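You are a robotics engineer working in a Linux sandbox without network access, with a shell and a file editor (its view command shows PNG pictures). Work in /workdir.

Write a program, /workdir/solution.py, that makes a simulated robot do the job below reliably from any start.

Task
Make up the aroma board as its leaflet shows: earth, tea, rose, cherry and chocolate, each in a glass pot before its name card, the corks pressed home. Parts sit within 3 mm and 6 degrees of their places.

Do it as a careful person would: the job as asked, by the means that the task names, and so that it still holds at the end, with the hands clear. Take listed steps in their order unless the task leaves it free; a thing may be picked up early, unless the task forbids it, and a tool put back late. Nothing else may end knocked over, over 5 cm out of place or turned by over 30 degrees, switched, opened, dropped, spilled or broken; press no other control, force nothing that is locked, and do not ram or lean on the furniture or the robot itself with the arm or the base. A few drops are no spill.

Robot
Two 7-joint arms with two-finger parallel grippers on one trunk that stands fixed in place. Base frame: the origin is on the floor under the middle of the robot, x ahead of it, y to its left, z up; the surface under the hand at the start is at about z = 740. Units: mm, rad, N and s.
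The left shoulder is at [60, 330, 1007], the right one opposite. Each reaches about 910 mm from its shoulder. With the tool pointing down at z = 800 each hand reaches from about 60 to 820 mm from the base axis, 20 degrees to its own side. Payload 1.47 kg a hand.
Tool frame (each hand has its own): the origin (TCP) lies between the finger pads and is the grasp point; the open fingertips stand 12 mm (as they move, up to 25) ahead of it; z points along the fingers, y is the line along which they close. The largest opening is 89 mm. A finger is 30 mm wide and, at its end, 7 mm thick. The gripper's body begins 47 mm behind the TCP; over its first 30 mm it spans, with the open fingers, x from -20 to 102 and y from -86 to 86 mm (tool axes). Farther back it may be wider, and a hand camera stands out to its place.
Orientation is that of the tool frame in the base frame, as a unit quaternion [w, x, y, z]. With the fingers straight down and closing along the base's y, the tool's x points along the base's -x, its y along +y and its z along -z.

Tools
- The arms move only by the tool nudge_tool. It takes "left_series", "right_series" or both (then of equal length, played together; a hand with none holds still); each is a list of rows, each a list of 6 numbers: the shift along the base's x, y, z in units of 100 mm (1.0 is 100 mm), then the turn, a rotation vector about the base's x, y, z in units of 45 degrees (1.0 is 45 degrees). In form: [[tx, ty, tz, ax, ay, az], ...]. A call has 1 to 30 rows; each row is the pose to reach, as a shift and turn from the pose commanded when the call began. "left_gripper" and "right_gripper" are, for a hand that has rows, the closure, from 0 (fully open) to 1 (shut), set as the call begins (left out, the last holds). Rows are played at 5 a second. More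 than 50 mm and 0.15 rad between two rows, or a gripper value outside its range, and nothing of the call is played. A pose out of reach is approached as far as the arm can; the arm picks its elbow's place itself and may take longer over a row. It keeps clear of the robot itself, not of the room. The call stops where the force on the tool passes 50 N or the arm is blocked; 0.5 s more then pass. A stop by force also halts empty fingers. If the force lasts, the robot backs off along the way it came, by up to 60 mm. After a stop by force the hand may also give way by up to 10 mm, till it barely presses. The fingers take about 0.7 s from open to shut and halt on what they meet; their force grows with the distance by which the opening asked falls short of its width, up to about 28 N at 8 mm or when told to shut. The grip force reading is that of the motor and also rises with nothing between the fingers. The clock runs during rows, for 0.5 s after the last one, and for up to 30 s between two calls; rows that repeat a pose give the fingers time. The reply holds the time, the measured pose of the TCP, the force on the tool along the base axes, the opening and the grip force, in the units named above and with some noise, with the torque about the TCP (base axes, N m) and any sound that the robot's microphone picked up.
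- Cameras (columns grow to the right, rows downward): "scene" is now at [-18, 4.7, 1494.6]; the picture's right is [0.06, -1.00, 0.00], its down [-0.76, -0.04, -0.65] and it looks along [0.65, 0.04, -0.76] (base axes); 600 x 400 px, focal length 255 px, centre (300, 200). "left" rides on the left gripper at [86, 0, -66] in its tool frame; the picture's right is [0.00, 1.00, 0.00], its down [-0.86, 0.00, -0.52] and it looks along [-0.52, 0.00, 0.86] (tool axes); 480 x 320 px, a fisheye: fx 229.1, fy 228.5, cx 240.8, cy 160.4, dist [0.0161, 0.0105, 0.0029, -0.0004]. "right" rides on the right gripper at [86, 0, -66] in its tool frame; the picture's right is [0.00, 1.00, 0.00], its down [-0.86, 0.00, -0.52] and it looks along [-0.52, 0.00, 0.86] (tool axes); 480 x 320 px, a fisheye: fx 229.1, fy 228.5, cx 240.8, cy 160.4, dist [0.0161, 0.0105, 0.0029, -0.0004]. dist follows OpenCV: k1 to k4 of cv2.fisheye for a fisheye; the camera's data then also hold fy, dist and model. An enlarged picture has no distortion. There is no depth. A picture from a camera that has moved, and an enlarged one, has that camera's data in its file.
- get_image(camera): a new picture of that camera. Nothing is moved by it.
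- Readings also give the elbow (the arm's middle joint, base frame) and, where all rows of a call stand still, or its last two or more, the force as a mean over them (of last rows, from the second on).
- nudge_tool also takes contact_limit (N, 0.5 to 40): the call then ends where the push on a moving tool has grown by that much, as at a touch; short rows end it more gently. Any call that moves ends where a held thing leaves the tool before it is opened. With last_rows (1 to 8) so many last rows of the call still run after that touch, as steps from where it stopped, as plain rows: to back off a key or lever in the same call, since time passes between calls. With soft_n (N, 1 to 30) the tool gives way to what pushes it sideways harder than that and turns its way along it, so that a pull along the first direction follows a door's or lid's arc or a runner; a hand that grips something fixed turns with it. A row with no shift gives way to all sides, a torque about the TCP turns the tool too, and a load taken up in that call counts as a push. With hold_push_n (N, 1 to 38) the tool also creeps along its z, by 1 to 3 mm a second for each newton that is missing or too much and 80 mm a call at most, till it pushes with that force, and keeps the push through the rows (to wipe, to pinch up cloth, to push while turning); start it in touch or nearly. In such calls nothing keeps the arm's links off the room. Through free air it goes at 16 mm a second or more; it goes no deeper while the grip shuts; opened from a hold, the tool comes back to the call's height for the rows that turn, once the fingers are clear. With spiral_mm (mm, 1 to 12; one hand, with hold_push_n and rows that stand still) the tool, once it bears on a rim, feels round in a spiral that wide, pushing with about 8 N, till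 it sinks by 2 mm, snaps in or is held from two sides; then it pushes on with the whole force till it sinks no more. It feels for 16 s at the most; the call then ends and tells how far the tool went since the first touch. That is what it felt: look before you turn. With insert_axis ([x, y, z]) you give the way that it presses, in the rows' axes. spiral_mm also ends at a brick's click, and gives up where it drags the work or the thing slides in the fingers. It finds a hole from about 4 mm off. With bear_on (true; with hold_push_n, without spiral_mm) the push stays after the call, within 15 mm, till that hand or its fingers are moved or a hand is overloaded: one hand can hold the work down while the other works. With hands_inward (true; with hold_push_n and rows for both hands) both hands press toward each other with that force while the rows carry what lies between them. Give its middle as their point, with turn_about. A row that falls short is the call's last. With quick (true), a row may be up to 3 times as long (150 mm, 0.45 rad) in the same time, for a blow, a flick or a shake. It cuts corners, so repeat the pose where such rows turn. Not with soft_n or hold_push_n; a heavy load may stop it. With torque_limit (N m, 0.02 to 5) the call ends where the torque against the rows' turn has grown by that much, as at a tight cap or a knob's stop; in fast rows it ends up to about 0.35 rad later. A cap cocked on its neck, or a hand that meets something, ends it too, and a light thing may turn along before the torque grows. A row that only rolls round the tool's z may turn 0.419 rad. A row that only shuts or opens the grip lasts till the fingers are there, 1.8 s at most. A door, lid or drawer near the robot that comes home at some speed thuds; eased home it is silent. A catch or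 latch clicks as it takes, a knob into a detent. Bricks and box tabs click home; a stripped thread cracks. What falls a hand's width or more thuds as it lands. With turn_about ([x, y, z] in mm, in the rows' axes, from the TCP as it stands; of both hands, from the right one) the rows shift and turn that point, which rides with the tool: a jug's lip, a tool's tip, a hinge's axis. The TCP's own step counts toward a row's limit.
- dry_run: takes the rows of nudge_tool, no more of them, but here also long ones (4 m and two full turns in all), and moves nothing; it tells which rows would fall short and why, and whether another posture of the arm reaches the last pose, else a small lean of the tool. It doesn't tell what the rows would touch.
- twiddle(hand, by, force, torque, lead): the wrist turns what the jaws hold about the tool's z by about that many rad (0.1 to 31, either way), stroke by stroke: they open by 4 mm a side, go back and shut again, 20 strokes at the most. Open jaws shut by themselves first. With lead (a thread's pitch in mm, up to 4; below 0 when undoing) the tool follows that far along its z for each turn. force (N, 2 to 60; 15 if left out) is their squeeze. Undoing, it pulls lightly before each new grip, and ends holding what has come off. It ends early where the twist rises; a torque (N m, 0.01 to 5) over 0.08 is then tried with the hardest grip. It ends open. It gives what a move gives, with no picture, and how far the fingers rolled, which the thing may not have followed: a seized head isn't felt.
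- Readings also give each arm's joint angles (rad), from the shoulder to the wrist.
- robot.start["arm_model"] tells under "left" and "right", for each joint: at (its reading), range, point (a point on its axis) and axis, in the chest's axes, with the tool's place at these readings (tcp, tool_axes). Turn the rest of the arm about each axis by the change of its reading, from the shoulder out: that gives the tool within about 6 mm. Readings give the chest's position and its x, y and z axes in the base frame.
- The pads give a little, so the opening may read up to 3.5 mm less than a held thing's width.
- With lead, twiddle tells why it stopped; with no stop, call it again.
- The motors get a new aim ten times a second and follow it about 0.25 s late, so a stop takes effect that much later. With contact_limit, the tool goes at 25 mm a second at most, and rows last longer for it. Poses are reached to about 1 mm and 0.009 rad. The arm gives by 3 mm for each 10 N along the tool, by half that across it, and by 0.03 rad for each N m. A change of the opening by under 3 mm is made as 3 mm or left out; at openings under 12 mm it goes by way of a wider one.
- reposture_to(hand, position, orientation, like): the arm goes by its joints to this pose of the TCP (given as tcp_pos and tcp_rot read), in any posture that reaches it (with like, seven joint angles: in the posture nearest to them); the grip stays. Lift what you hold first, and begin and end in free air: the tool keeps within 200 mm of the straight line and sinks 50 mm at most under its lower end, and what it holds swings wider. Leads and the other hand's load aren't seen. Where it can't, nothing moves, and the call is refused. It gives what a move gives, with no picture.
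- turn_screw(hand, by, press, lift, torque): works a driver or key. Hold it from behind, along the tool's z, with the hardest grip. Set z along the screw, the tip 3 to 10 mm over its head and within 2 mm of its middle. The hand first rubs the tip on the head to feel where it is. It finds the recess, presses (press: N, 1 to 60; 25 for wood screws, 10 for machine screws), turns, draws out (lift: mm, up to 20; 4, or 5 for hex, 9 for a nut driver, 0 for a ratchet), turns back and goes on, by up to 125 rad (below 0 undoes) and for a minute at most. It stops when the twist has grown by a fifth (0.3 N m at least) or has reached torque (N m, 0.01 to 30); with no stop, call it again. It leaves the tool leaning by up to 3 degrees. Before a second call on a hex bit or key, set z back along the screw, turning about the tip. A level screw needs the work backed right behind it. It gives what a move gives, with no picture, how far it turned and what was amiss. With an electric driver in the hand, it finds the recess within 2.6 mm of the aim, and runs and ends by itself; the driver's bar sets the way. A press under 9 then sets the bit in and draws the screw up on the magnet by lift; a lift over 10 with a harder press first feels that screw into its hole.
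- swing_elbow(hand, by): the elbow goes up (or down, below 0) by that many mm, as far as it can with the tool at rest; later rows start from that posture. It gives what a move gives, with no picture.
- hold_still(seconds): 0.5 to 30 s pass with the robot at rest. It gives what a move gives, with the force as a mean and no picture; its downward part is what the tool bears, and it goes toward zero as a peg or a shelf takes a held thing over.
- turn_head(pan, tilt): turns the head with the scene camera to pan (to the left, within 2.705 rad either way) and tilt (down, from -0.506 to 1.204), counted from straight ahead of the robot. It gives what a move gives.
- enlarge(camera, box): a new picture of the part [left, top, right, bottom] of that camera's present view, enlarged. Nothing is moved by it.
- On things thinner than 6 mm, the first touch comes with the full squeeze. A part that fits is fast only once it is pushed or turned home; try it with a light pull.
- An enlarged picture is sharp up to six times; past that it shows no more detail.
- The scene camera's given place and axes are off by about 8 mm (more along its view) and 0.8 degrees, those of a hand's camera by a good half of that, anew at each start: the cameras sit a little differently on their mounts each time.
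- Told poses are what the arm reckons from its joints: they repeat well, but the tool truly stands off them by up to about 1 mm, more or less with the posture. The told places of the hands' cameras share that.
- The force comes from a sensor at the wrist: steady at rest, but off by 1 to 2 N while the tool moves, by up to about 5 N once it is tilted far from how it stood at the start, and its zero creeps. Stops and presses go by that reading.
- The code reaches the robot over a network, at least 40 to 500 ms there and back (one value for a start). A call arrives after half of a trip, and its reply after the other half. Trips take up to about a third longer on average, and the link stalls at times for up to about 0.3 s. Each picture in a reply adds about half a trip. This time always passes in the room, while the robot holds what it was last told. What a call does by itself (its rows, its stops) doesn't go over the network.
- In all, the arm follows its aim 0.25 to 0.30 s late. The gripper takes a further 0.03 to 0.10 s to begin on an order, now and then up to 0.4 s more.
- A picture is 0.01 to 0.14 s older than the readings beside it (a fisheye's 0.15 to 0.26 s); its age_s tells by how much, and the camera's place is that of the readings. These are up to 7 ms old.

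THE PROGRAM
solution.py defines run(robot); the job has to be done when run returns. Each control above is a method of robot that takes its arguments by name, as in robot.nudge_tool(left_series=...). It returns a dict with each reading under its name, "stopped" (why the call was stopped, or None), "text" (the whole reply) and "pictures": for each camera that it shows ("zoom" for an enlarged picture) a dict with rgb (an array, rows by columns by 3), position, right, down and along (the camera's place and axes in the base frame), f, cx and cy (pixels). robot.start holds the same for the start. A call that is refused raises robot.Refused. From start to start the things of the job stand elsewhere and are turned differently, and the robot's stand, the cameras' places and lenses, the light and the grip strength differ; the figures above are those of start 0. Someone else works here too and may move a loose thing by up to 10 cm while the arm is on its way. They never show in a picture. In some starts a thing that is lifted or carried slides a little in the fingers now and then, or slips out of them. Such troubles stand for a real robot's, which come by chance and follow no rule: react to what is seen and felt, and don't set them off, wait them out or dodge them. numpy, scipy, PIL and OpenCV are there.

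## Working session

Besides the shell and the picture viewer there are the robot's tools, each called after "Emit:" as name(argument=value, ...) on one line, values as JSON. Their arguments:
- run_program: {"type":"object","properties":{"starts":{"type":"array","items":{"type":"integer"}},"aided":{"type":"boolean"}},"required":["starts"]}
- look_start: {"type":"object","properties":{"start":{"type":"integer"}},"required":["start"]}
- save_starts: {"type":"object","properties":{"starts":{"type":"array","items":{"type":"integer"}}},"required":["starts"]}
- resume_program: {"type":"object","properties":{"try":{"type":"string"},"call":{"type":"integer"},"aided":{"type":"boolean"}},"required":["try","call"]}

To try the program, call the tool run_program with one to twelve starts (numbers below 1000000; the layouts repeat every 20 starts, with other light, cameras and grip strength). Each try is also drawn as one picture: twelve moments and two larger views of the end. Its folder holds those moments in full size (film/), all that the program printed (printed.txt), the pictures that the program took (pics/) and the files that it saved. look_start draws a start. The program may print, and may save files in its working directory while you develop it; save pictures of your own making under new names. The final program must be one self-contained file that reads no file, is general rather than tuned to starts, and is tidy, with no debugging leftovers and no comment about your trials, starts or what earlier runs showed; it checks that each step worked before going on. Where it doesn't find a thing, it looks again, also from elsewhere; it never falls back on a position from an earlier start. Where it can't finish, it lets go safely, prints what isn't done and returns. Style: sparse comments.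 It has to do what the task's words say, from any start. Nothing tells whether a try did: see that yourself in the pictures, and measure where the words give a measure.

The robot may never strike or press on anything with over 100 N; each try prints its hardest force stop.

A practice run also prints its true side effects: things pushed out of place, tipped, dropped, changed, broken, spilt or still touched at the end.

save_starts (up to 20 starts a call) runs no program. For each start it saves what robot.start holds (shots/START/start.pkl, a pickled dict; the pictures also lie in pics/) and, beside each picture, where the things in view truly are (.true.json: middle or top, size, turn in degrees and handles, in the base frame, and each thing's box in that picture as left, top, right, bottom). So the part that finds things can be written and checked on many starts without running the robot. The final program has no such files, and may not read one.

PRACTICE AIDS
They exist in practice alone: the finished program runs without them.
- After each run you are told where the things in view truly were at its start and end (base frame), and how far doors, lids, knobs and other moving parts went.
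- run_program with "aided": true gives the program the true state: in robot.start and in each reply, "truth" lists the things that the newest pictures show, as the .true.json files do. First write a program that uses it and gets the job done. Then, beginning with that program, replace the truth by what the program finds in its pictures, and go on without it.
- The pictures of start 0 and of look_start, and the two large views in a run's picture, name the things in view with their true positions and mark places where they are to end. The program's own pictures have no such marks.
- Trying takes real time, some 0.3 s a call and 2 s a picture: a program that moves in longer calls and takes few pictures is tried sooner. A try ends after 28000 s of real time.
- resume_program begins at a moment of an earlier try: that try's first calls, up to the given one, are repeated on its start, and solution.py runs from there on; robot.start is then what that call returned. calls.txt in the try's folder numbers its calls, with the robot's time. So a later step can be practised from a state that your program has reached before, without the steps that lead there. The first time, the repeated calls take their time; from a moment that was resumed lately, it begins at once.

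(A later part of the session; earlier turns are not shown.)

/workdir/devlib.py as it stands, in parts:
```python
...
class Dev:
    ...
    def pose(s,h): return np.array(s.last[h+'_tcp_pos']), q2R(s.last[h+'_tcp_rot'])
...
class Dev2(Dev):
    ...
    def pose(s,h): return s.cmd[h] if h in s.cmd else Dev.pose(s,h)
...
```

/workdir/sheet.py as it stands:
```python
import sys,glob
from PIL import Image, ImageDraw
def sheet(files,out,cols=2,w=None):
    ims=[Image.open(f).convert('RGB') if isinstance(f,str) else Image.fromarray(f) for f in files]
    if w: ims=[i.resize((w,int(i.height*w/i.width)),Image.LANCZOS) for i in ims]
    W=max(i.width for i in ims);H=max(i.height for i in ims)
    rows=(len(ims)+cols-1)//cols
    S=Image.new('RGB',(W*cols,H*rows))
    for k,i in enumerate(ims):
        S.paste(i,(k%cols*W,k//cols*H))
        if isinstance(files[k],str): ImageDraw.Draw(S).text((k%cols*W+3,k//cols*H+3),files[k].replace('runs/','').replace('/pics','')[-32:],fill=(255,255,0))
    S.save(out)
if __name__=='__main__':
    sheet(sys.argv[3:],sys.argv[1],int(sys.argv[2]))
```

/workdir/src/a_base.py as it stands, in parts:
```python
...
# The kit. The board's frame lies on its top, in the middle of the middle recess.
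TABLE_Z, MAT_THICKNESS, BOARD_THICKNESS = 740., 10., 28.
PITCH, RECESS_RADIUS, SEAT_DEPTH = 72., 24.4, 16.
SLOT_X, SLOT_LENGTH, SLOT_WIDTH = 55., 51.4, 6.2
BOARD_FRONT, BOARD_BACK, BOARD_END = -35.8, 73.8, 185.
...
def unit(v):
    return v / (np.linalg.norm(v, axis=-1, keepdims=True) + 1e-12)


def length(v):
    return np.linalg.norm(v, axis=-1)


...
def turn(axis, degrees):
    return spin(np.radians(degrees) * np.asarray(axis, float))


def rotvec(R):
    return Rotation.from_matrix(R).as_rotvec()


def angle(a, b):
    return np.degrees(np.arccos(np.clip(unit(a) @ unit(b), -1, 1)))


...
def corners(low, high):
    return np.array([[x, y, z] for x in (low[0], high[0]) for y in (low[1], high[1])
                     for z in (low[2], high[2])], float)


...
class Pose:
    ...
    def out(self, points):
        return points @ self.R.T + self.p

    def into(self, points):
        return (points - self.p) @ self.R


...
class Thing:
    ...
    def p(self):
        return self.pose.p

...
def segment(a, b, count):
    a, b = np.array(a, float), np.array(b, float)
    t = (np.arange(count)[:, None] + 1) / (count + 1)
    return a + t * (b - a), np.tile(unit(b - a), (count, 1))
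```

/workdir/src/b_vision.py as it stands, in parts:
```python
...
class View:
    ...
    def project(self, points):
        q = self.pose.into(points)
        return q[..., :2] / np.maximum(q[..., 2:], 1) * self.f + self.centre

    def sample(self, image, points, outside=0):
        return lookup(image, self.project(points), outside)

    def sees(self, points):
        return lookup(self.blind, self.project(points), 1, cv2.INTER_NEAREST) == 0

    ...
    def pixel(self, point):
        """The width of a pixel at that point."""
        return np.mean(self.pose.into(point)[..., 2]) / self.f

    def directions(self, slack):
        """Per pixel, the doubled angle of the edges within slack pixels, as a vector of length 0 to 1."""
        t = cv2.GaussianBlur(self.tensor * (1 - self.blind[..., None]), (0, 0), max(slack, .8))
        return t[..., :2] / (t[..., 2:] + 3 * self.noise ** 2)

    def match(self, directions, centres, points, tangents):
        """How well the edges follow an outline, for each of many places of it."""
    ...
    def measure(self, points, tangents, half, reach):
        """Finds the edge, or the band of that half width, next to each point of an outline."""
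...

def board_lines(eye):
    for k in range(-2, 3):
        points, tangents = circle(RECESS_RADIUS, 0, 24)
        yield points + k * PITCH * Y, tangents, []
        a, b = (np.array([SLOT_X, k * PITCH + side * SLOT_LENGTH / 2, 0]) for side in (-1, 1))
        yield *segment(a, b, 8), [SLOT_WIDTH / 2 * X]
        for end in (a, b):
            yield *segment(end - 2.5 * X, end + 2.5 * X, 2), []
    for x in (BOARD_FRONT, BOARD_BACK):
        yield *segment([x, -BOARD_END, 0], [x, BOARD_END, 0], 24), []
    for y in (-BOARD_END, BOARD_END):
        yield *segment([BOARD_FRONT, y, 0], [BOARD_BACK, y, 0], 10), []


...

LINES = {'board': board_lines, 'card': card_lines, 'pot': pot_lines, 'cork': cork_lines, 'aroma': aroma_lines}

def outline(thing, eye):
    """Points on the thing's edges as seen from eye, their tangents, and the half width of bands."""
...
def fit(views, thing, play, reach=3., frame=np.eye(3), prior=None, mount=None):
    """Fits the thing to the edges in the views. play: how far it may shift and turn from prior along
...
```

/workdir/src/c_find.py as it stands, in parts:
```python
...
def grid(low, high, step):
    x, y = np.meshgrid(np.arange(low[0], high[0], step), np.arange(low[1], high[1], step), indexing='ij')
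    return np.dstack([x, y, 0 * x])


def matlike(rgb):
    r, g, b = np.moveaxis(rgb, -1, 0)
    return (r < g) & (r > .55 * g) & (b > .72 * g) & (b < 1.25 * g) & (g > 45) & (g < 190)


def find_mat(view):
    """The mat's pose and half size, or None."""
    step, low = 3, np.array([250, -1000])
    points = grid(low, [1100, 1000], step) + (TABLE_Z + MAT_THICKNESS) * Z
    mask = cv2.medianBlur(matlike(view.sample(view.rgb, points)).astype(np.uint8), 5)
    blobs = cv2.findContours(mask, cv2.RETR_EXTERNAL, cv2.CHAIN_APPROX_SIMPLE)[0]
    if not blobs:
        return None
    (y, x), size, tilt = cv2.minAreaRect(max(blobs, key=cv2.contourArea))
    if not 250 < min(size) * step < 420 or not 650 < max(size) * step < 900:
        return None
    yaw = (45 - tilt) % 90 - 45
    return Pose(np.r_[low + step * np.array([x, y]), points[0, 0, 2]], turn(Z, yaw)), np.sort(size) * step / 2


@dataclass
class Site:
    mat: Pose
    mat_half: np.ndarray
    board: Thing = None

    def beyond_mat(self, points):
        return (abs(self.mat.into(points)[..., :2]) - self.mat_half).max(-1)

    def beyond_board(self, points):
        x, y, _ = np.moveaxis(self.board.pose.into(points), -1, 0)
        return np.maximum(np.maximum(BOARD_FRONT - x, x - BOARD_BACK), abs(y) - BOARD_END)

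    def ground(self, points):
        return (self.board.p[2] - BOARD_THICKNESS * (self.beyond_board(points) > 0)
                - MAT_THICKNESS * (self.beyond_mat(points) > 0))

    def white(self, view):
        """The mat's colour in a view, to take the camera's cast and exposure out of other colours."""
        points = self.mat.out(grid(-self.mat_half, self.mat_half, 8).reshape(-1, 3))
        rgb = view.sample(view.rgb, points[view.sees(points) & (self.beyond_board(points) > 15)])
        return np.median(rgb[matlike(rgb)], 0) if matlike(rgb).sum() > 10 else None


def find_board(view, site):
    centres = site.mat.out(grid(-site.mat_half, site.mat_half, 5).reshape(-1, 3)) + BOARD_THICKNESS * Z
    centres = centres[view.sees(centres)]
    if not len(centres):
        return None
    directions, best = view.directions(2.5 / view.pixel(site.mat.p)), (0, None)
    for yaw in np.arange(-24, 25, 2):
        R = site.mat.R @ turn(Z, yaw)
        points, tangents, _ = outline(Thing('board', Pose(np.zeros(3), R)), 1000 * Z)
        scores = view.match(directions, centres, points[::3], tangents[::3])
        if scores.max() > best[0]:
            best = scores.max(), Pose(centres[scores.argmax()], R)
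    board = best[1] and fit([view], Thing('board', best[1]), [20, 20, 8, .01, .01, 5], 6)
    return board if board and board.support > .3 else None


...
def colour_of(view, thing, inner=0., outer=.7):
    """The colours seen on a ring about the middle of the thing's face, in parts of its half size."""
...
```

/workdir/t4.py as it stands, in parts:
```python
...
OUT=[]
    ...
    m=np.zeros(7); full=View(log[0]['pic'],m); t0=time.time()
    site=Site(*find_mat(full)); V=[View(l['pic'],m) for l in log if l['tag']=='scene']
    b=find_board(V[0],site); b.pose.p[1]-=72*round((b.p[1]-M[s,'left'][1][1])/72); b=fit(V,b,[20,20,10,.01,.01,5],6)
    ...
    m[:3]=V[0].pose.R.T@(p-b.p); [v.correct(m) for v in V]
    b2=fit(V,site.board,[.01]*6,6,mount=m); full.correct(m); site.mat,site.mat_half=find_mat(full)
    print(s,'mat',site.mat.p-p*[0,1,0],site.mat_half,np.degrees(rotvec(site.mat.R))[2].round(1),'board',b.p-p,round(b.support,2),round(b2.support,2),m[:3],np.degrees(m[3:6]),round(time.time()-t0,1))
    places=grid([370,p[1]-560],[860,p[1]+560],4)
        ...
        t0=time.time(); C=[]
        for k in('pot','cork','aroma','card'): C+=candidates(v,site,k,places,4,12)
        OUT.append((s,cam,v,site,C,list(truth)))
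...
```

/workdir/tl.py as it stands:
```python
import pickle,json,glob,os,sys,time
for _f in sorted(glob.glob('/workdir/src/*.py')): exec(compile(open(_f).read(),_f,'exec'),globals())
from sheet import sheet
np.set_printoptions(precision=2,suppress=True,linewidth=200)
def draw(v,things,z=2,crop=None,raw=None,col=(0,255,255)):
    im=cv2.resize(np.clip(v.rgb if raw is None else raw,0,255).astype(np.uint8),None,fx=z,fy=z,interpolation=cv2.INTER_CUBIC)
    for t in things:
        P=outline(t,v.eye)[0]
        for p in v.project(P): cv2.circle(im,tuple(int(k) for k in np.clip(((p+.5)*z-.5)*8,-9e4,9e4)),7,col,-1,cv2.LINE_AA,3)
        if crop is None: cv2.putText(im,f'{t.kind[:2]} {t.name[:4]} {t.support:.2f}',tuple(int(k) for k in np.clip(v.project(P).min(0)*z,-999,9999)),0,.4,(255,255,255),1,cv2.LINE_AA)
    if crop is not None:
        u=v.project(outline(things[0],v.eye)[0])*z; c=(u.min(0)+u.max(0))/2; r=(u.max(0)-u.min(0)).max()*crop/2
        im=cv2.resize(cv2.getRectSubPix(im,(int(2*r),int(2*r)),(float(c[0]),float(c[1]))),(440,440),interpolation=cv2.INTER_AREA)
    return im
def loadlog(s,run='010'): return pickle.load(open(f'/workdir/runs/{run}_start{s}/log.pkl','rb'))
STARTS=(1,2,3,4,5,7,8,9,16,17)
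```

View /workdir/v/a.png

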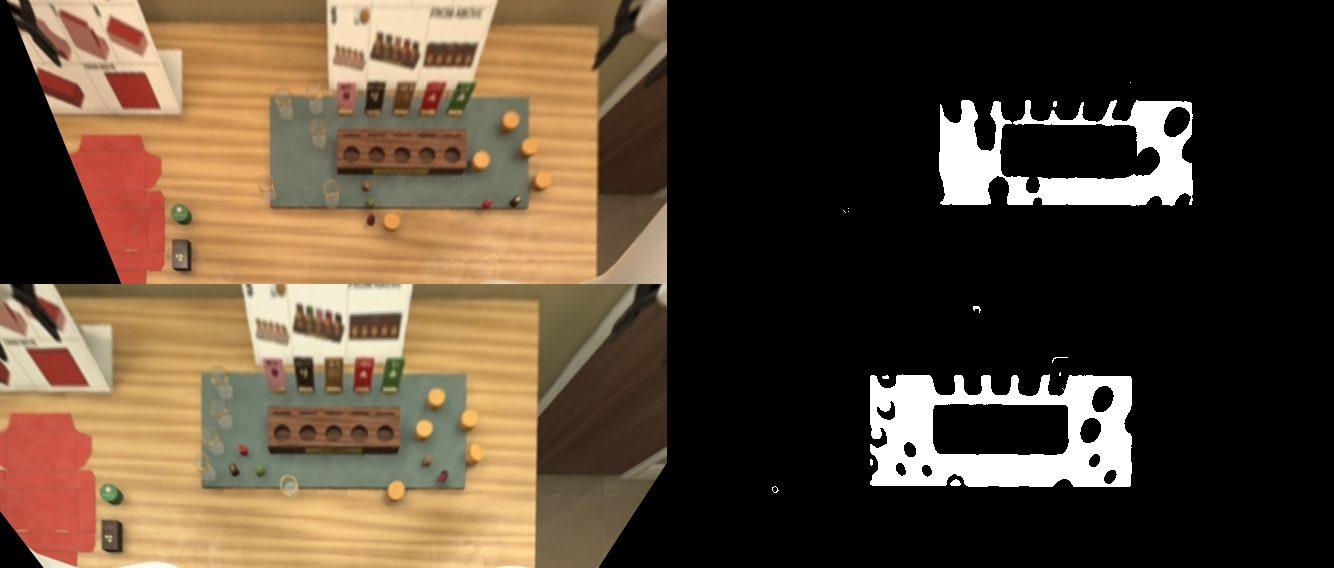

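```bash
cd /workdir && python - <<'E'
s=open('src/a_base.py').read()
s=s.replace("TABLE_Z, MAT_THICKNESS, BOARD_THICKNESS = 740., 10., 28.\n","TABLE_Z, MAT_THICKNESS, BOARD_THICKNESS = 740., 10., 27.5\nMAT_HALF = np.array([160., 380.])\n")
open('src/a_base.py','w').write(s)
s=open('src/b_vision.py').read()
s=s.replace("def board_lines(eye):","""def mat_lines(eye):
    a, b, c, d = corners([*-MAT_HALF, 0], [*MAT_HALF, 0])[::2]
    for ends in ((a, b), (b, d), (d, c), (c, a)):
        yield *segment(*ends, 40), []


def board_lines(eye):""")
s=s.replace("LINES = {'board': board_lines, 'card': card_lines, 'pot': pot_lines, 'cork': cork_lines, 'aroma': aroma_lines}","LINES = {'mat': mat_lines, 'board': board_lines, 'card': card_lines, 'pot': pot_lines, 'cork': cork_lines,\n         'aroma': aroma_lines}")
open('src/b_vision.py','w').write(s)
s=open('src/c_find.py').read()
a=s.index('def matlike'); b=s.index('def find_board')
s=s[:a]+'''def find_mat(view):
    """The grey-green patch on the wooden table, or None."""
    step, low = 3, np.array([250, -1000])
    points = grid(low, [950, 1000], step) + (TABLE_Z + MAT_THICKNESS) * Z
    seen, rgb = view.sees(points), view.sample(view.rgb, points) + 1
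    if not seen.any():
        return None
    redness = rgb[..., 0] / rgb[..., 2]
    r, g, b = np.moveaxis(rgb / np.median(rgb[seen & (redness >= np.median(redness[seen]))], 0), -1, 0)
    mask = (seen & (r < .82 * g) & (r > .5 * g) & (b > 1.12 * g) & (g > .35) & (g < 1)).astype(np.uint8)
    mask = cv2.morphologyEx(cv2.medianBlur(mask, 7), cv2.MORPH_CLOSE, np.ones((9, 9), np.uint8))
    blobs = cv2.findContours(mask, cv2.RETR_EXTERNAL, cv2.CHAIN_APPROX_SIMPLE)[0]
    if not blobs:
        return None
    (y, x), size, tilt = cv2.minAreaRect(max(blobs, key=cv2.contourArea))
    if (abs(np.sort(size) * step / 2 - MAT_HALF) > 30).any():
        return None
    start = Pose(np.r_[low + step * np.array([x, y]), points[0, 0, 2]], turn(Z, (45 - tilt) % 90 - 45))
    return fit([view], Thing('mat', start), [20, 20, 10, .01, .01, 3], 15)


@dataclass
class Site:
    mat: Thing
    board: Thing = None

    def beyond_mat(self, points):
        return (abs(self.mat.pose.into(points)[..., :2]) - MAT_HALF).max(-1)

    def beyond_board(self, points):
        x, y, _ = np.moveaxis(self.board.pose.into(points), -1, 0)
        return np.maximum(np.maximum(BOARD_FRONT - x, x - BOARD_BACK), abs(y) - BOARD_END)

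    def ground(self, points):
        return (self.board.p[2] - BOARD_THICKNESS * (self.beyond_board(points) > 0)
                - MAT_THICKNESS * (self.beyond_mat(points) > 0))

    def on_mat(self, view, step):
        points = self.mat.pose.out(grid(-MAT_HALF, MAT_HALF, step).reshape(-1, 3))
        return points[view.sees(points)]

    def white(self, view):
        """The mat's colour in a view, to take the camera's cast and exposure out of other colours."""
        points = self.on_mat(view, 6)
        rgb = view.sample(view.rgb, points[self.beyond_board(points) > 15]) + 1
        if len(rgb) < 30:
            return None
        redness = rgb[:, 0] / rgb[:, 1]
        return np.median(rgb[redness <= np.median(redness)], 0)


'''+s[b:]
s=s.replace("""    centres = site.mat.out(grid(-site.mat_half, site.mat_half, 5).reshape(-1, 3)) + BOARD_THICKNESS * Z
    centres = centres[view.sees(centres)]
""","""    centres = site.on_mat(view, 5) + BOARD_THICKNESS * Z
""").replace("R = site.mat.R @","R = site.mat.pose.R @")
open('src/c_find.py','w').write(s)
s=open('t4.py').read()
s=s.replace("Site(*find_mat(full))","Site(find_mat(full))").replace("site.mat,site.mat_half=find_mat(full)","site.mat=find_mat(full); site.mat.pose.p[2]=p[2]-27.5; site.mat=fit(V,site.mat,[20,20,.01,.01,.01,3],8)").replace("site.mat_half,np.degrees(rotvec(site.mat.R))","round(site.mat.support,2),np.degrees(rotvec(site.mat.pose.R))")
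open('t4.py','w').write(s)
E
python t4.py | grep mat | cut -c1-150; python t5.py
```

```text
1 mat [637.92   3.93 749.63] 0.34 -0.0 board [ 5.09 10.14 -8.4 ] 1.0 1.0 [ 1.69  0.54 -8.64] [0.13 0.48 0.98] 1.0
2 mat [639.46  -5.   748.88] 0.35 0.2 board [-6.06  1.63 -6.53] 1.0 1.0 [ 5.28 -6.16 -0.95] [ 0.1  -0.17 -0.74] 0.8
3 mat [638.95   4.58 749.66] 0.34 -0.1 board [-4.72 -0.99 25.32] 1.0 1.0 [ 0.58 -1.06 17.77] [-0.84 -0.1  -0.2 ] 0.7
4 mat [639.87  -4.34 749.33] 0.35 0.3 board [ -2.88 -11.06   8.15] 0.98 1.0 [-2.42 -5.32  5.79] [-0.46 -0.48 -1.01] 0.7
5 mat [638.88  -4.21 749.  ] 0.33 0.3 board [-4.05 -1.97 -1.51] 0.89 0.98 [-1.34  2.41  3.5 ] [ 0.4  -0.03 -1.67] 0.7
7 mat [637.63  -4.68 749.54] 0.33 -0.0 board [-21.54   6.67  -4.59] 0.99 0.99 [ -0.24 -11.45  10.18] [0.46 0.47 0.08] 0.8
8 mat [637.71  -3.86 749.95] 0.32 0.1 board [ 5.35 -2.91 -4.73] 0.92 0.96 [-5.69  1.14 -6.54] [ 0.06  0.16 -1.09] 0.8
9 mat [638.26   5.35 750.27] 0.36 0.1 board [-4.97  3.44  8.08] 1.0 1.0 [ 1.97 -4.83  7.45] [-0.36  0.01 -0.35] 0.7
16 mat [639.83   5.48 750.07] 0.31 0.1 board [-11.35   4.1   -2.75] 0.99 0.99 [-4.67 -9.92  4.72] [ 0.07  0.35 -0.03] 0.7
17 mat [639.44   4.48 749.33] 0.34 -0.0 board [-2.08 -9.05  7.47] 1.0 1.0 [-4.44 -1.38  4.94] [-0.28 -0.28 -0.51] 0.8
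MISS 1 scene small glass pot [770. 280. 776.] 0
weak 1 left small glass pot [535. 406. 771.] 17 [-4.37  9.45 -5.69] 1 0.84 0.81
MISS 2 scene earth clod [484.  -7. 761.] 0
weak 3 scene wide cork stopper [ 463. -179.  757.] 19 [ 5.63 -6.16  0.51] 54 0.84 0.74
MISS 5 scene small glass pot [671. 384. 776.] 0
MISS 16 right dried rose bud [ 484. -377.  763.] 0
weak 17 scene small glass pot [435.  55. 763.] 90 [-50.12   0.59  -0.78] 88 0.76 0.94
weak 17 scene small glass pot [435.  55. 763.] 90 [-50.09   0.6   -0.79] 87 0.75 0.95
('hand', 'aroma') 41 match [0.63 0.68 0.73] sup [0.75 0.84 0.97] err [2.36 4.96 7.88] tilt [0.93 0.99 1.07 1.12]
('hand', 'card') 3 match [0.52 0.53 0.56] sup [0.92 0.92 0.95] err [1.33 6.53 7.84] tilt [0.18 0.19 0.22 0.23]
('hand', 'cork') 5 match [0.68 0.76 0.94] sup [0.63 0.74 0.97] err [0.85 2.84 3.41] tilt [ 0.54  1.31 23.2  37.38]
('hand', 'pot') 52 match [0.83 0.88 0.96] sup [0.79 0.92 1.  ] err [ 1.72  3.61 10.41] tilt [ 0.77  2.57  3.8  16.41]
('scene', 'aroma') 61 match [0.48 0.55 0.69] sup [0.62 0.91 1.  ] err [2.05 4.95 6.26] tilt [0.95 1.04 1.12 1.13]
('scene', 'card') 70 match [0.63 0.7  0.8 ] sup [0.61 0.71 0.82] err [1.34 3.94 7.91] tilt [0.15 3.34 3.88 4.5 ]
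('scene', 'cork') 12 match [0.61 0.72 0.84] sup [0.74 0.83 0.96] err [1.9  4.17 8.35] tilt [ 0.71  1.99  4.39 34.84]
('scene', 'pot') 50 match [0.68 0.7  0.77] sup [0.85 0.94 0.98] err [ 1.54  3.72 50.13] tilt [ 0.76  1.83  2.72 68.03]
```

```bash
cd /workdir && sed -i 's/candidates(v,site,k,places,4,12)/candidates(v,site,k,places,4,25)/' t4.py && sed -i 's/MAT_HALF = np.array(\[160., 380.\])/MAT_HALF = np.array([160., 385.])/' src/a_base.py && python t4.py | grep mat | cut -c1-50; cat >> t5.py <<'E'
print()
fal=collections.defaultdict(list); tru=collections.defaultdict(list)
for s,cam,v,site,C,truth in OUT:
    for x in C:
        if hasattr(x,'true'): continue
        near=min(truth,key=lambda t:length(v.project(np.array(t['centre']))-v.project(x.p)))
        d=length(v.project(np.array(near['centre']))-v.project(x.p))*v.pixel(x.p)
        lim={'pot':.6,'cork':.55,'aroma':.55,'card':.55}[x.kind]
        if x.match>lim and x.support>.6 and d>35 and x.kind!='cork' : fal[x.kind].append((s,cam,x.p-site.board.p*Y,round(angle(x.axis,Z)),round(x.match,2),round(x.support,2)))
for k,a in fal.items():
    a=[r for r in a if not(r[2][1]<-30 and k=='pot')]
    print(k,len(a))
    for r in sorted(a,key=lambda r:-r[4]*r[5])[:12]: print('  ',*r)
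m=[]
for s,cam,v,site,C,truth in OUT:
    P,T,H=outline(site.mat,v.eye); n,o,w,seen=v.measure(P,T,H,8)
    m.append([np.median((o/(n@d))[i*40:i*40+40][w[i*40:i*40+40]>.5]) if (w[i*40:i*40+40]>.5).sum()>5 else np.nan for i,d in enumerate((X,Y,X,Y))])
print(np.nanmedian(m,0))
E
python t5.py
```

```text
1 mat [637.94   0.55 749.63] 0.65 -0.0 board [ 5.1
2 mat [639.52  -0.2  748.88] 0.66 0.1 board [-6.07
3 mat [638.95   0.08 749.66] 0.67 -0.0 board [-4.7
4 mat [640.01   0.55 749.33] 0.71 0.3 board [ -2.8
5 mat [639.16   0.7  749.  ] 0.68 0.2 board [-4.05
7 mat [638.12   0.25 749.54] 0.67 -0.1 board [-21.
8 mat [637.75   0.98 749.95] 0.72 0.1 board [ 5.44
9 mat [638.21   0.71 750.27] 0.68 0.2 board [-4.94
16 mat [639.91   1.1  750.07] 0.73 0.1 board [-11.
17 mat [639.44   0.65 749.33] 0.7 0.0 board [-2.07
weak 1 left small glass pot [535. 406. 771.] 17 [-4.37  9.45 -5.69] 1 0.84 0.81
weak 3 scene wide cork stopper [ 463. -179.  757.] 19 [ 5.64 -6.15  0.51] 54 0.84 0.74
MISS 16 right dried rose bud [ 484. -377.  763.] 0
weak 17 scene small glass pot [435.  55. 763.] 90 [-50.13   0.59  -0.78] 88 0.76 0.94
weak 17 scene small glass pot [435.  55. 763.] 90 [-50.09   0.61  -0.79] 87 0.75 0.95
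('hand', 'aroma') 41 match [0.63 0.68 0.73] sup [0.75 0.84 0.97] err [2.18 4.24 6.91] tilt [0.93 0.99 1.09 1.12]
('hand', 'card') 3 match [0.52 0.53 0.56] sup [0.92 0.92 0.95] err [1.33 6.53 7.84] tilt [0.18 0.19 0.22 0.23]
('hand', 'cork') 5 match [0.68 0.76 0.94] sup [0.63 0.74 0.97] err [0.85 2.84 3.41] tilt [ 0.54  1.31 23.2  37.38]
('hand', 'pot') 52 match [0.83 0.88 0.96] sup [0.79 0.92 1.  ] err [ 1.71  3.61 10.41] tilt [ 0.85  2.57  3.8  16.41]
('scene', 'aroma') 62 match [0.47 0.55 0.69] sup [0.62 0.91 1.  ] err [2.02 4.95 6.42] tilt [0.94 1.04 1.12 1.13]
('scene', 'card') 70 match [0.63 0.7  0.8 ] sup [0.61 0.73 0.82] err [1.35 4.05 7.89] tilt [0.24 3.37 3.93 4.49]
('scene', 'cork') 12 match [0.61 0.72 0.84] sup [0.74 0.85 0.96] err [1.91 4.04 8.34] tilt [ 0.57  1.98  4.26 34.86]
('scene', 'pot') 52 match [0.5  0.69 0.77] sup [0.87 0.94 0.98] err [ 1.54  3.57 50.13] tilt [ 0.76  1.89  2.72 68.03]

pot 29
   2 scene [689.61  -1.49 780.93] 29 0.73 0.94
   2 scene [689.64  -1.41 780.9 ] 29 0.73 0.9
   2 scene [688.74  73.64 780.83] 27 0.67 0.9
   1 scene [688.76   0.24 781.87] 25 0.68 0.88
   9 scene [832.37 248.38 763.46] 93 0.62 0.94
   2 scene [688.72  77.62 780.9 ] 29 0.68 0.83
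   3 scene [687.38  -0.78 781.81] 28 0.62 0.88
   16 scene [571.36 141.05 782.53] 20 0.61 0.89
   9 scene [567.88  78.32 782.59] 16 0.6 0.88
   16 scene [570.62  73.24 782.42] 21 0.65 0.81
   8 scene [568.76  -2.7  782.38] 15 0.6 0.87
   17 scene [690.23   0.48 781.39] 26 0.66 0.79
aroma 17
   4 left [615.37 161.36 788.41] 0 0.66 0.86
   2 left [616.   159.41 787.93] 0 0.66 0.83
   9 left [615.25 161.57 789.31] 0 0.67 0.78
   3 left [616.16 161.46 788.68] 0 0.64 0.77
   1 left [615.43 159.8  788.68] 0 0.63 0.78
   17 left [616.31 162.27 788.15] 0 0.56 0.82
   2 left [613.75 -53.87 787.78] 0 0.57 0.75
   16 right [ 611.28 -163.93  788.97] 0 0.59 0.71
   4 right [599.66 -81.21 788.44] 0 0.56 0.73
   16 right [606.32  52.13 789.04] 0 0.61 0.66
   4 left [610.07 -52.19 788.37] 0 0.59 0.67
   4 right [613.62 -16.39 788.2 ] 0 0.55 0.71
card 14
   16 right [ 747.48 -201.99  790.06] 0 0.67 0.83
   9 left [745.9  205.44 790.2 ] 0 0.62 0.81
   17 left [747.02 204.31 789.33] 0 0.64 0.75
   7 right [ 753.43 -193.57  789.19] 1 0.66 0.72
   2 left [747.57 203.87 788.86] 0 0.61 0.77
   7 left [746.39 205.79 789.51] 0 0.65 0.69
   3 left [746.39 204.8  789.64] 0 0.64 0.7
   1 left [744.99 204.79 789.57] 0 0.59 0.73
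   16 left [747.81 206.01 790.06] 0 0.58 0.72
   1 left [811.65 163.32 779.65] 2 0.67 0.61
   5 left [746.12 206.22 788.82] 0 0.56 0.72
   7 right [ 815.3  -160.49  779.36] 0 0.58 0.64
[-0.17 -0.69  7.49  0.09]
```

```bash
cd /workdir && sed -i 's/MAT_HALF = np.array(\[160., 385.\])/MAT_HALF = np.array([165., 385.])/' src/a_base.py && python t4.py | grep mat | cut -c1-50 | head -3; cat > t7.py <<'E'
from tl import *
import collections
OUT=pickle.load(open('cands.pkl','rb'))
KIND={'small glass pot':'pot','wide cork stopper':'cork'}
def kind(n): return KIND.get(n,'card' if 'card' in n else 'aroma')
for s,cam,v,site,C,truth in OUT:
    for t in truth:
        k=kind(t['name']); c=np.array(t['centre']); 
        if not v.sees(c+corners([-25]*3,[25]*3)).all() or (cam!='scene' and v.project(c)[1]>360): continue
        near=[x for x in C if x.kind==k and length(x.p-c)<(15 if t['tilt']<60 else 60)]
        if near: max(near,key=lambda x:x.support*x.match).true=t
col=collections.defaultdict(list)
def feat(c): 
    l=np.log(c); return np.array([l[0]-l[1],l[2]-l[1],np.log(c.mean())])
for s,cam,v,site,C,truth in OUT:
    w=site.white(v)
    for x in C:
        if hasattr(x,'true') and x.kind!='pot':
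            c=np.median(colour_of(v,x,0,.8),0)
            col[x.true['name']+(' lying' if 'rose bud' in x.true['name'] and x.true['tilt']>45 else '')].append(feat((c+5)/w))
        if hasattr(x,'true') and x.kind=='pot': col['pot in'].append(feat((np.median(colour_of(v,x,0,.7),0)+5)/w))
    P=grid([380,-600],[465,500],8).reshape(-1,3)+740*Z; P=P[v.sees(P)]
    if len(P)>100 and cam=='scene': col['wood'].append(feat((np.median(v.sample(v.rgb,P),0)+5)/w))
for k,a in sorted(col.items()):
    a=np.array(a); print(k.ljust(22),len(a),np.median(a,0),a.min(0),a.max(0))
def fine(v,x):
    P,T,H=outline(x,v.eye); return v.match(v.directions(1),x.p[None],P-x.p,T)[0]
def ridge(v,x):
    P,T,H=outline(x,v.eye); n=unit(np.cross(P-v.eye,T)); d=(H+max(.8,2*v.pixel(P)))[:,None]*n
    a,c,b=(v.sample(v.rgb,P+k*d) for k in(-1,0,1))
    out=[]
    for wv in (np.array([.3,.7,-1]),np.array([.2,.8,0])):
        out.append(np.minimum((c-a)@wv,(c-b)@wv))
    return (np.max(out,0)>4).mean()
R=collections.defaultdict(list)
for s,cam,v,site,C,truth in OUT:
    for x in C:
        if x.match<.45: continue
        near=min(truth,key=lambda t:length(v.project(np.array(t['centre']))-v.project(x.p)))
        d=length(v.project(np.array(near['centre']))-v.project(x.p))*v.pixel(x.p)
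        if hasattr(x,'true') or (d>40 and x.kind!='cork'):
            R[x.kind,hasattr(x,'true')].append((fine(v,x),ridge(v,x) if x.kind=='pot' else 0,s,cam,x.p-site.board.p*Y,round(angle(x.axis,Z))))
for k,a in sorted(R.items()):
    b=np.array([r[:2] for r in a]); q=[0,5,50] if k[1] else [50,95,100]
    print(k,len(a),np.percentile(b[:,0],q),np.percentile(b[:,1],q))
for r in sorted(R['pot',False],key=lambda r:-r[0]*r[1])[:6]: print('F',np.round(r[:2],2),*r[2:])
for r in sorted(R['pot',True],key=lambda r:r[0]*r[1])[:6]: print('T',np.round(r[:2],2),*r[2:])
E
python t7.py
```

```text
1 mat [636.48   0.53 749.63] 0.62 0.0 board [ 5.1 
2 mat [638.72  -0.23 748.88] 0.66 0.1 board [-6.04
3 mat [637.58   0.08 749.66] 0.57 -0.1 board [-4.7
cherry                 25 [ 1.35  0.07 -0.3 ] [ 1.29  0.04 -0.41] [ 1.52  0.1  -0.17]
cherry name card       16 [ 1.53  0.05 -0.59] [ 1.33 -0.06 -0.66] [ 1.58  0.08 -0.47]
chocolate name card    14 [ 0.38 -0.15 -1.23] [ 0.36 -0.2  -1.29] [ 0.4  -0.11 -1.13]
chocolate praline      16 [ 0.41 -0.14 -0.56] [ 0.3  -0.23 -0.89] [ 0.48 -0.05 -0.07]
dried rose bud         16 [ 0.82  0.19 -0.66] [ 0.76  0.12 -0.79] [ 0.93  0.26 -0.25]
dried rose bud lying   1 [ 0.38 -0.26 -0.12] [ 0.38 -0.26 -0.12] [ 0.38 -0.26 -0.12]
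earth clod             20 [ 0.37 -0.25 -0.1 ] [ 0.35 -0.27 -0.2 ] [ 0.4  -0.24  0.03]
earth name card        20 [ 0.46 -0.43 -0.47] [ 0.43 -0.46 -0.62] [ 0.47 -0.38 -0.33]
pot in                 104 [ 0.07 -0.    0.14] [ 0.05 -0.25 -0.03] [0.33 0.04 0.5 ]
pressed tea ball       24 [ 0.03 -0.46 -0.19] [ 0.02 -0.53 -0.35] [ 0.06 -0.42 -0.03]
rose name card         10 [0.51 0.08 0.04] [ 0.49  0.05 -0.08] [0.52 0.09 0.15]
tea name card          13 [-0.21 -0.57 -0.58] [-0.25 -0.61 -0.7 ] [ 0.01 -0.26 -0.22]
wide cork stopper      17 [ 0.4  -0.49  0.4 ] [ 0.28 -0.53  0.19] [ 0.43 -0.39  0.45]
wood                   20 [ 0.33 -0.28  0.35] [ 0.31 -0.31  0.31] [ 0.34 -0.27  0.39]
('aroma', False) 159 [0.49 0.58 0.64] [0. 0. 0.]
('aroma', True) 102 [0.5  0.58 0.81] [0. 0. 0.]
('card', False) 308 [0.37 0.57 0.62] [0. 0. 0.]
('card', True) 73 [0.52 0.64 0.82] [0. 0. 0.]
('cork', True) 17 [0.69 0.7  0.82] [0. 0. 0.]
('pot', False) 457 [0.65 0.97 0.98] [0.   0.23 0.54]
('pot', True) 104 [0.53 0.7  0.88] [0.15 0.29 1.  ]
F [0.65 0.54] 5 left [402.62 248.14 761.95] 84
F [0.62 0.52] 16 left [781.61 220.67 773.08] 85
F [0.64 0.48] 2 left [481.   161.73 771.77] 87
F [0.58 0.52] 17 left [760.48 211.91 772.28] 85
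F [0.56 0.52] 5 left [434.23 371.32 761.93] 87
F [0.56 0.42] 16 left [594.27 224.3  773.  ] 86
T [0.79 0.15] 4 scene [800.18 309.38 775.61] 3
T [0.82 0.15] 5 scene [670.15 384.97 775.18] 3
T [0.53 0.31] 1 scene [767.95 279.77 775.69] 1
T [0.75 0.23] 2 scene [744.97 402.31 771.06] 17
T [0.84 0.21] 8 scene [672.75 405.48 771.64] 15
T [0.81 0.23] 4 scene [712.41 399.54 771.38] 21
```

```bash
cd /workdir && grep -h -i -A3 "dry\|reach" runs/006_start0/printed.txt | cut -c1-400 | head -20; grep -h "stop\|touch\|snap" runs/007_start0/printed.txt runs/008_start0/printed.txt runs/009_start0/printed.txt | cut -c1-330 | head -30; python - <<'E'
import pickle
st=pickle.load(open('/workdir/shots/0/start.pkl','rb')); print(st.keys()); print({k:v for k,v in st['pictures']['left'].items() if k!='rgb'})
E
```

```text
right hand would fall short: row 2 (row 2: the arm is stretched; short by 166.0 mm and 0.0 rad; no clear posture reaches the last pose from here) dict_keys(['stopped', 'text', 'right hand would fall short', 'pictures'])
every row is in reach dict_keys(['stopped', 'text', 'every row is in reach', 'pictures'])
[0, 0, 0] 3 [620.0, -60.4, 899.8] [0.0, 0.966, 0.002, 0.257] [-0.5, -0.5, -0.5] 31.6
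[0, 0, 0] 3 [620.0, -60.4, 899.8] [0.0, 0.966, 0.002, 0.257] [-0.3, -0.6, -0.3] 33.0
[0, 0, 0] 3 [620.0, -60.4, 899.8] [0.0, 0.966, 0.002, 0.257] [-0.2, -0.5, -0.2] 34.4
l [665.7 194.  820. ] -> [665.3, 194.0, 840.6] F [0.4, 1.4, 0.9] w 50.1 18.3 | stopped in row 10 (left hand): the force on the tool changed by as much as was asked; the commanded pose now lies on the row's line, as far along as the tool got  24.9
stopped in row 10 (left hand): the force on the tool changed by as much as was asked; the commanded pose now lies on the row's line, as far along as the tool got
l [611 194 800] -> [611.3, 195.0, 817.3] F [0.3, 1.0, 0.2] w 45.6 16.4 | stopped in row 9 (left hand): the force on the tool changed by as much as was asked; the commanded pose now lies on the row's line, as far along as the tool got  41.8
l [611 194 825] -> [611.4, 193.3, 841.1] F [-0.1, 0.6, 1.0] w 25.5 16.3 | stopped in row 6 (left hand): the force on the tool changed by as much as was asked; the commanded pose now lies on the row's line, as far along as the tool got  64.1
    TRUE wide cork stopper [542.0, -364.0, 752.0] 158.0 0
    TRUE wide cork stopper [542.0, -364.0, 872.0] 158.0 0
    TRUE wide cork stopper [611.0, 195.0, 832.0] -171.0 0
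r [605.8 191.  838. ] -> [605.6, 191.4, 843.0] F [-0.8, -0.2, 0.5] w 46.8 28.2 | stopped in row 20 (right hand): the force on the tool changed by as much as was asked; the commanded pose now lies on the row's line, as far along as the tool got  105.4
r [605.6 191.4 823. ] -> [605.9, 191.4, 843.0] F [-0.5, -0.4, 1.1] w 46.8 27.9 | stopped in row 9 (right hand): the force on the tool changed by as much as was asked; the commanded pose now lies on the row's line, as far along as the tool got  107.8
r [605.9 191.4 823. ] -> [605.8, 191.4, 842.9] F [-0.7, -0.4, 0.9] w 46.8 27.1 | stopped in row 10 (right hand): the force on the tool changed by as much as was asked; the commanded pose now lies on the row's line, as far along as the tool got  110.6
r [605.8 191.4 822.9] -> [606.0, 191.4, 842.9] F [-0.7, -0.5, 1.1] w 46.8 28.2 | stopped in row 8 (right hand): the force on the tool changed by as much as was asked; the commanded pose now lies on the row's line, as far along as the tool got  113.0
r [606.  191.4 822.9] -> [606.1, 191.4, 842.9] F [-0.9, -0.4, 0.9] w 46.8 27.8 | stopped in row 10 (right hand): the force on the tool changed by as much as was asked; the commanded pose now lies on the row's line, as far along as the tool got  115.7
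    TRUE wide cork stopper [611.0, 195.0, 817.0] -171.0 0
    TRUE wide cork stopper [611.0, 195.0, 817.0] -171.0 0
r [611.5 195.3 841.9] -> [612.7, 195.9, 857.7] F [-0.6, -0.4, 0.2] w 0.0 22.7 | stopped in row 5 (right hand): the force on the tool changed by as much as was asked; the commanded pose now lies on the row's line, as far along as the tool got  133.3
    TRUE wide cork stopper [612.0, 196.0, 817.0] -171.0 2
    TRUE wide cork stopper [611.0, 195.0, 817.0] -171.0 0
r [611.1 195.1 842.8] -> [611.1, 195.8, 858.6] F [-0.4, 0.0, 0.3] w 14.1 0.0 | stopped in row 4 (right hand): the force on the tool changed by as much as was asked; the commanded pose now lies on the row's line, as far along as the tool got  124.1
r [611.1 195.8 838.6] -> [612.0, 196.4, 857.4] F [-6.2, -6.4, 19.2] w 14.1 0.3 |  {'heard': 'snap'} 127.2
    TRUE wide cork stopper [612.0, 196.0, 816.0] -171.0 2
    TRUE wide cork stopper [613.0, 197.0, 817.0] -171.0 4
r [611.1 195.1 842.8] -> [611.3, 194.2, 857.2] F [-0.6, -0.3, 0.3] w 13.5 0.1 | stopped in row 5 (right hand): the force on the tool changed by as much as was asked; the commanded pose now lies on the row's line, as far along as the tool got  132.4
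r [611.3 194.2 857.2] -> [617.2, 197.9, 857.7] F [1.2, 0.3, 1.3] w 14.1 0.7 | stopped in row 21 (right hand): the arm was blocked (hand on something outside); the commanded pose is now the measured one {'stops so far': 1} 137.8
    TRUE wide cork stopper [610.0, 195.0, 816.0] -170.0 0
r [617.2 197.9 897.7] -> [616.8, 197.8, 895.8] F [-0.7, -0.4, -0.2] w 13.5 0.1 |  {'stops so far': 1} 140.0
r [617.2 197.9 897.7] -> [616.5, 198.9, 898.0] F [-0.7, -0.2, -0.6] w 79.5 0.0 |  {'stops so far': 1} 143.0
    TRUE wide cork stopper [610.0, 195.0, 816.0] -170.0 0
r [500 170 900] -> [500.9, 170.4, 899.0] F [-1.0, -0.8, -0.5] w 79.5 0.1 |  {'stops so far': 1} 146.2
r [520 180 820] -> [521.1, 180.7, 820.2] F [-1.7, -1.3, -0.6] w 79.5 0.0 |  {'stops so far': 1} 147.7
dict_keys(['stopped', 'text', 'time_s', 'left_tcp_pos', 'left_tcp_rot', 'left_wrist_force', 'left_wrist_torque', 'left_gripper_width', 'left_grasp_force', 'left_joint angles', 'left_elbow', 'right_tcp_pos', 'right_tcp_rot', 'right_wrist_force', 'right_wrist_torque', 'right_gripper_width', 'right_grasp_force', 'right_joint angles', 'right_elbow', 'chest position', 'chest axes', 'head pan, tilt', 'pictures', 'arm_model'])
{'position': array([ 317.6,  350.3, 1107.4]), 'right': array([-9.0e-04,  1.0e+00, -2.2e-03]), 'down': array([0.8541, 0.0019, 0.52  ]), 'along': array([ 0.52  , -0.0015, -0.8541]), 'f': 229.1, 'cx': 240.8, 'cy': 160.4, 'fy': 228.5, 'dist': array([ 0.0161,  0.0105,  0.0029, -0.0004]), 'model': 'fisheye', 'age_s': 0.219}
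```

```bash
cd /workdir && ls src && sed -n '/^def find_board/,$p' src/c_find.py
```

```text
a_base.py
b_vision.py
c_find.py
def find_board(view, site):
    centres = site.on_mat(view, 5) + BOARD_THICKNESS * Z
    if not len(centres):
        return None
    directions, best = view.directions(2.5 / view.pixel(site.mat.p)), (0, None)
    for yaw in np.arange(-24, 25, 2):
        R = site.mat.pose.R @ turn(Z, yaw)
        points, tangents, _ = outline(Thing('board', Pose(np.zeros(3), R)), 1000 * Z)
        scores = view.match(directions, centres, points[::3], tangents[::3])
        if scores.max() > best[0]:
            best = scores.max(), Pose(centres[scores.argmax()], R)
    board = best[1] and fit([view], Thing('board', best[1]), [20, 20, 8, .01, .01, 5], 6)
    return board if board and board.support > .3 else None


def postures(kind, site):
    """The ways in which such a thing may rest."""
    def leaning(tilt, count):
        return [turn(Z, yaw) @ turn(Y, tilt) for yaw in np.arange(count) * 360 / count]
    if kind == 'pot':
        return [np.eye(3)] + leaning(20, 8) + leaning(90, 24)[:12]
    if kind == 'cork':
        return [np.eye(3)] + leaning(20, 8) + leaning(38, 8)
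    if kind == 'card':
        return [site.board.pose.R @ turn(Z, yaw) for yaw in range(-30, 31, 10)]
    return [np.eye(3)]


def resting_height(kind, R):
    upright = abs(R[2, 2])
    if kind == 'card':
        return abs(R[2]) @ HALF[kind]
    return HALF[kind][2] * upright + HALF[kind][0] * np.sqrt(max(1 - upright ** 2, 0)) * (.6 if kind == 'cork' else 1)


def candidates(view, site, kind, places, step, count):
    """Fits of the outlines that match best on a grid of places."""
    inside = view.sees(places + site.mat.p[2] * Z) & ((site.beyond_board(places) > 5) | (kind == 'aroma'))
    if not inside.any():
        return []
    middle = places[inside].mean(0) + site.mat.p[2] * Z
    directions, turns = view.directions(.4 * step / view.pixel(middle)), postures(kind, site)
    ground = places[inside] + site.ground(places[inside])[:, None] * Z
    scores = np.zeros((len(turns), *inside.shape))
    for score, R in zip(scores, turns):
        eye = 1000 * R[:, 2] if kind in ('pot', 'cork') else view.eye - middle
        points, tangents, _ = outline(Thing(kind, Pose(np.zeros(3), R)), eye)
        centres = ground + resting_height(kind, R) * Z
        score[inside] = view.match(directions, centres, points[::2], tangents[::2])
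        if kind in ('pot', 'cork'):
            score[inside] *= abs(unit(view.eye - centres) @ R[:, 2]) > .3
    scores[1:] -= .04 * (kind != 'card')
    best, found = scores.max(0), []
    peaks = np.argwhere((best == maximum_filter(best, 2 * int(9 / step) + 1)) & (best > .3))
    for i, j in sorted(peaks, key=lambda ij: -best[tuple(ij)])[:count]:
        R = turns[scores[:, i, j].argmax()]
        start = Pose(places[i, j] + (site.ground(places[i, j]) + resting_height(kind, R)) * Z, R)
        lean = .01 if kind == 'aroma' else 3 if kind == 'card' or R[2, 2] > .99 else 10
        thing = fit([view], Thing(kind, start), [8, 8, 2, lean, lean, 10], step + 1)
        thing.match = best[i, j]
        found.append(thing)
    return found


def colour_of(view, thing, inner=0., outer=.7):
    """The colours seen on a ring about the middle of the thing's face, in parts of its half size."""
    spots = np.vstack([circle(r, 0, 16)[0] for r in np.linspace(inner, outer, 5)[1:]])
    if thing.kind == 'aroma':
        points = thing.p + thing.half[0] * spots @ swing(Z, view.eye - thing.p).T
    elif thing.kind == 'card':
        points = thing.pose.out((spots[:, [2, 0, 1]] + np.sign(thing.pose.into(view.eye)[0]) * X) * thing.half)
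    else:
        points = thing.pose.out((spots + Z) * thing.half)
    return view.sample(view.rgb, points)
```

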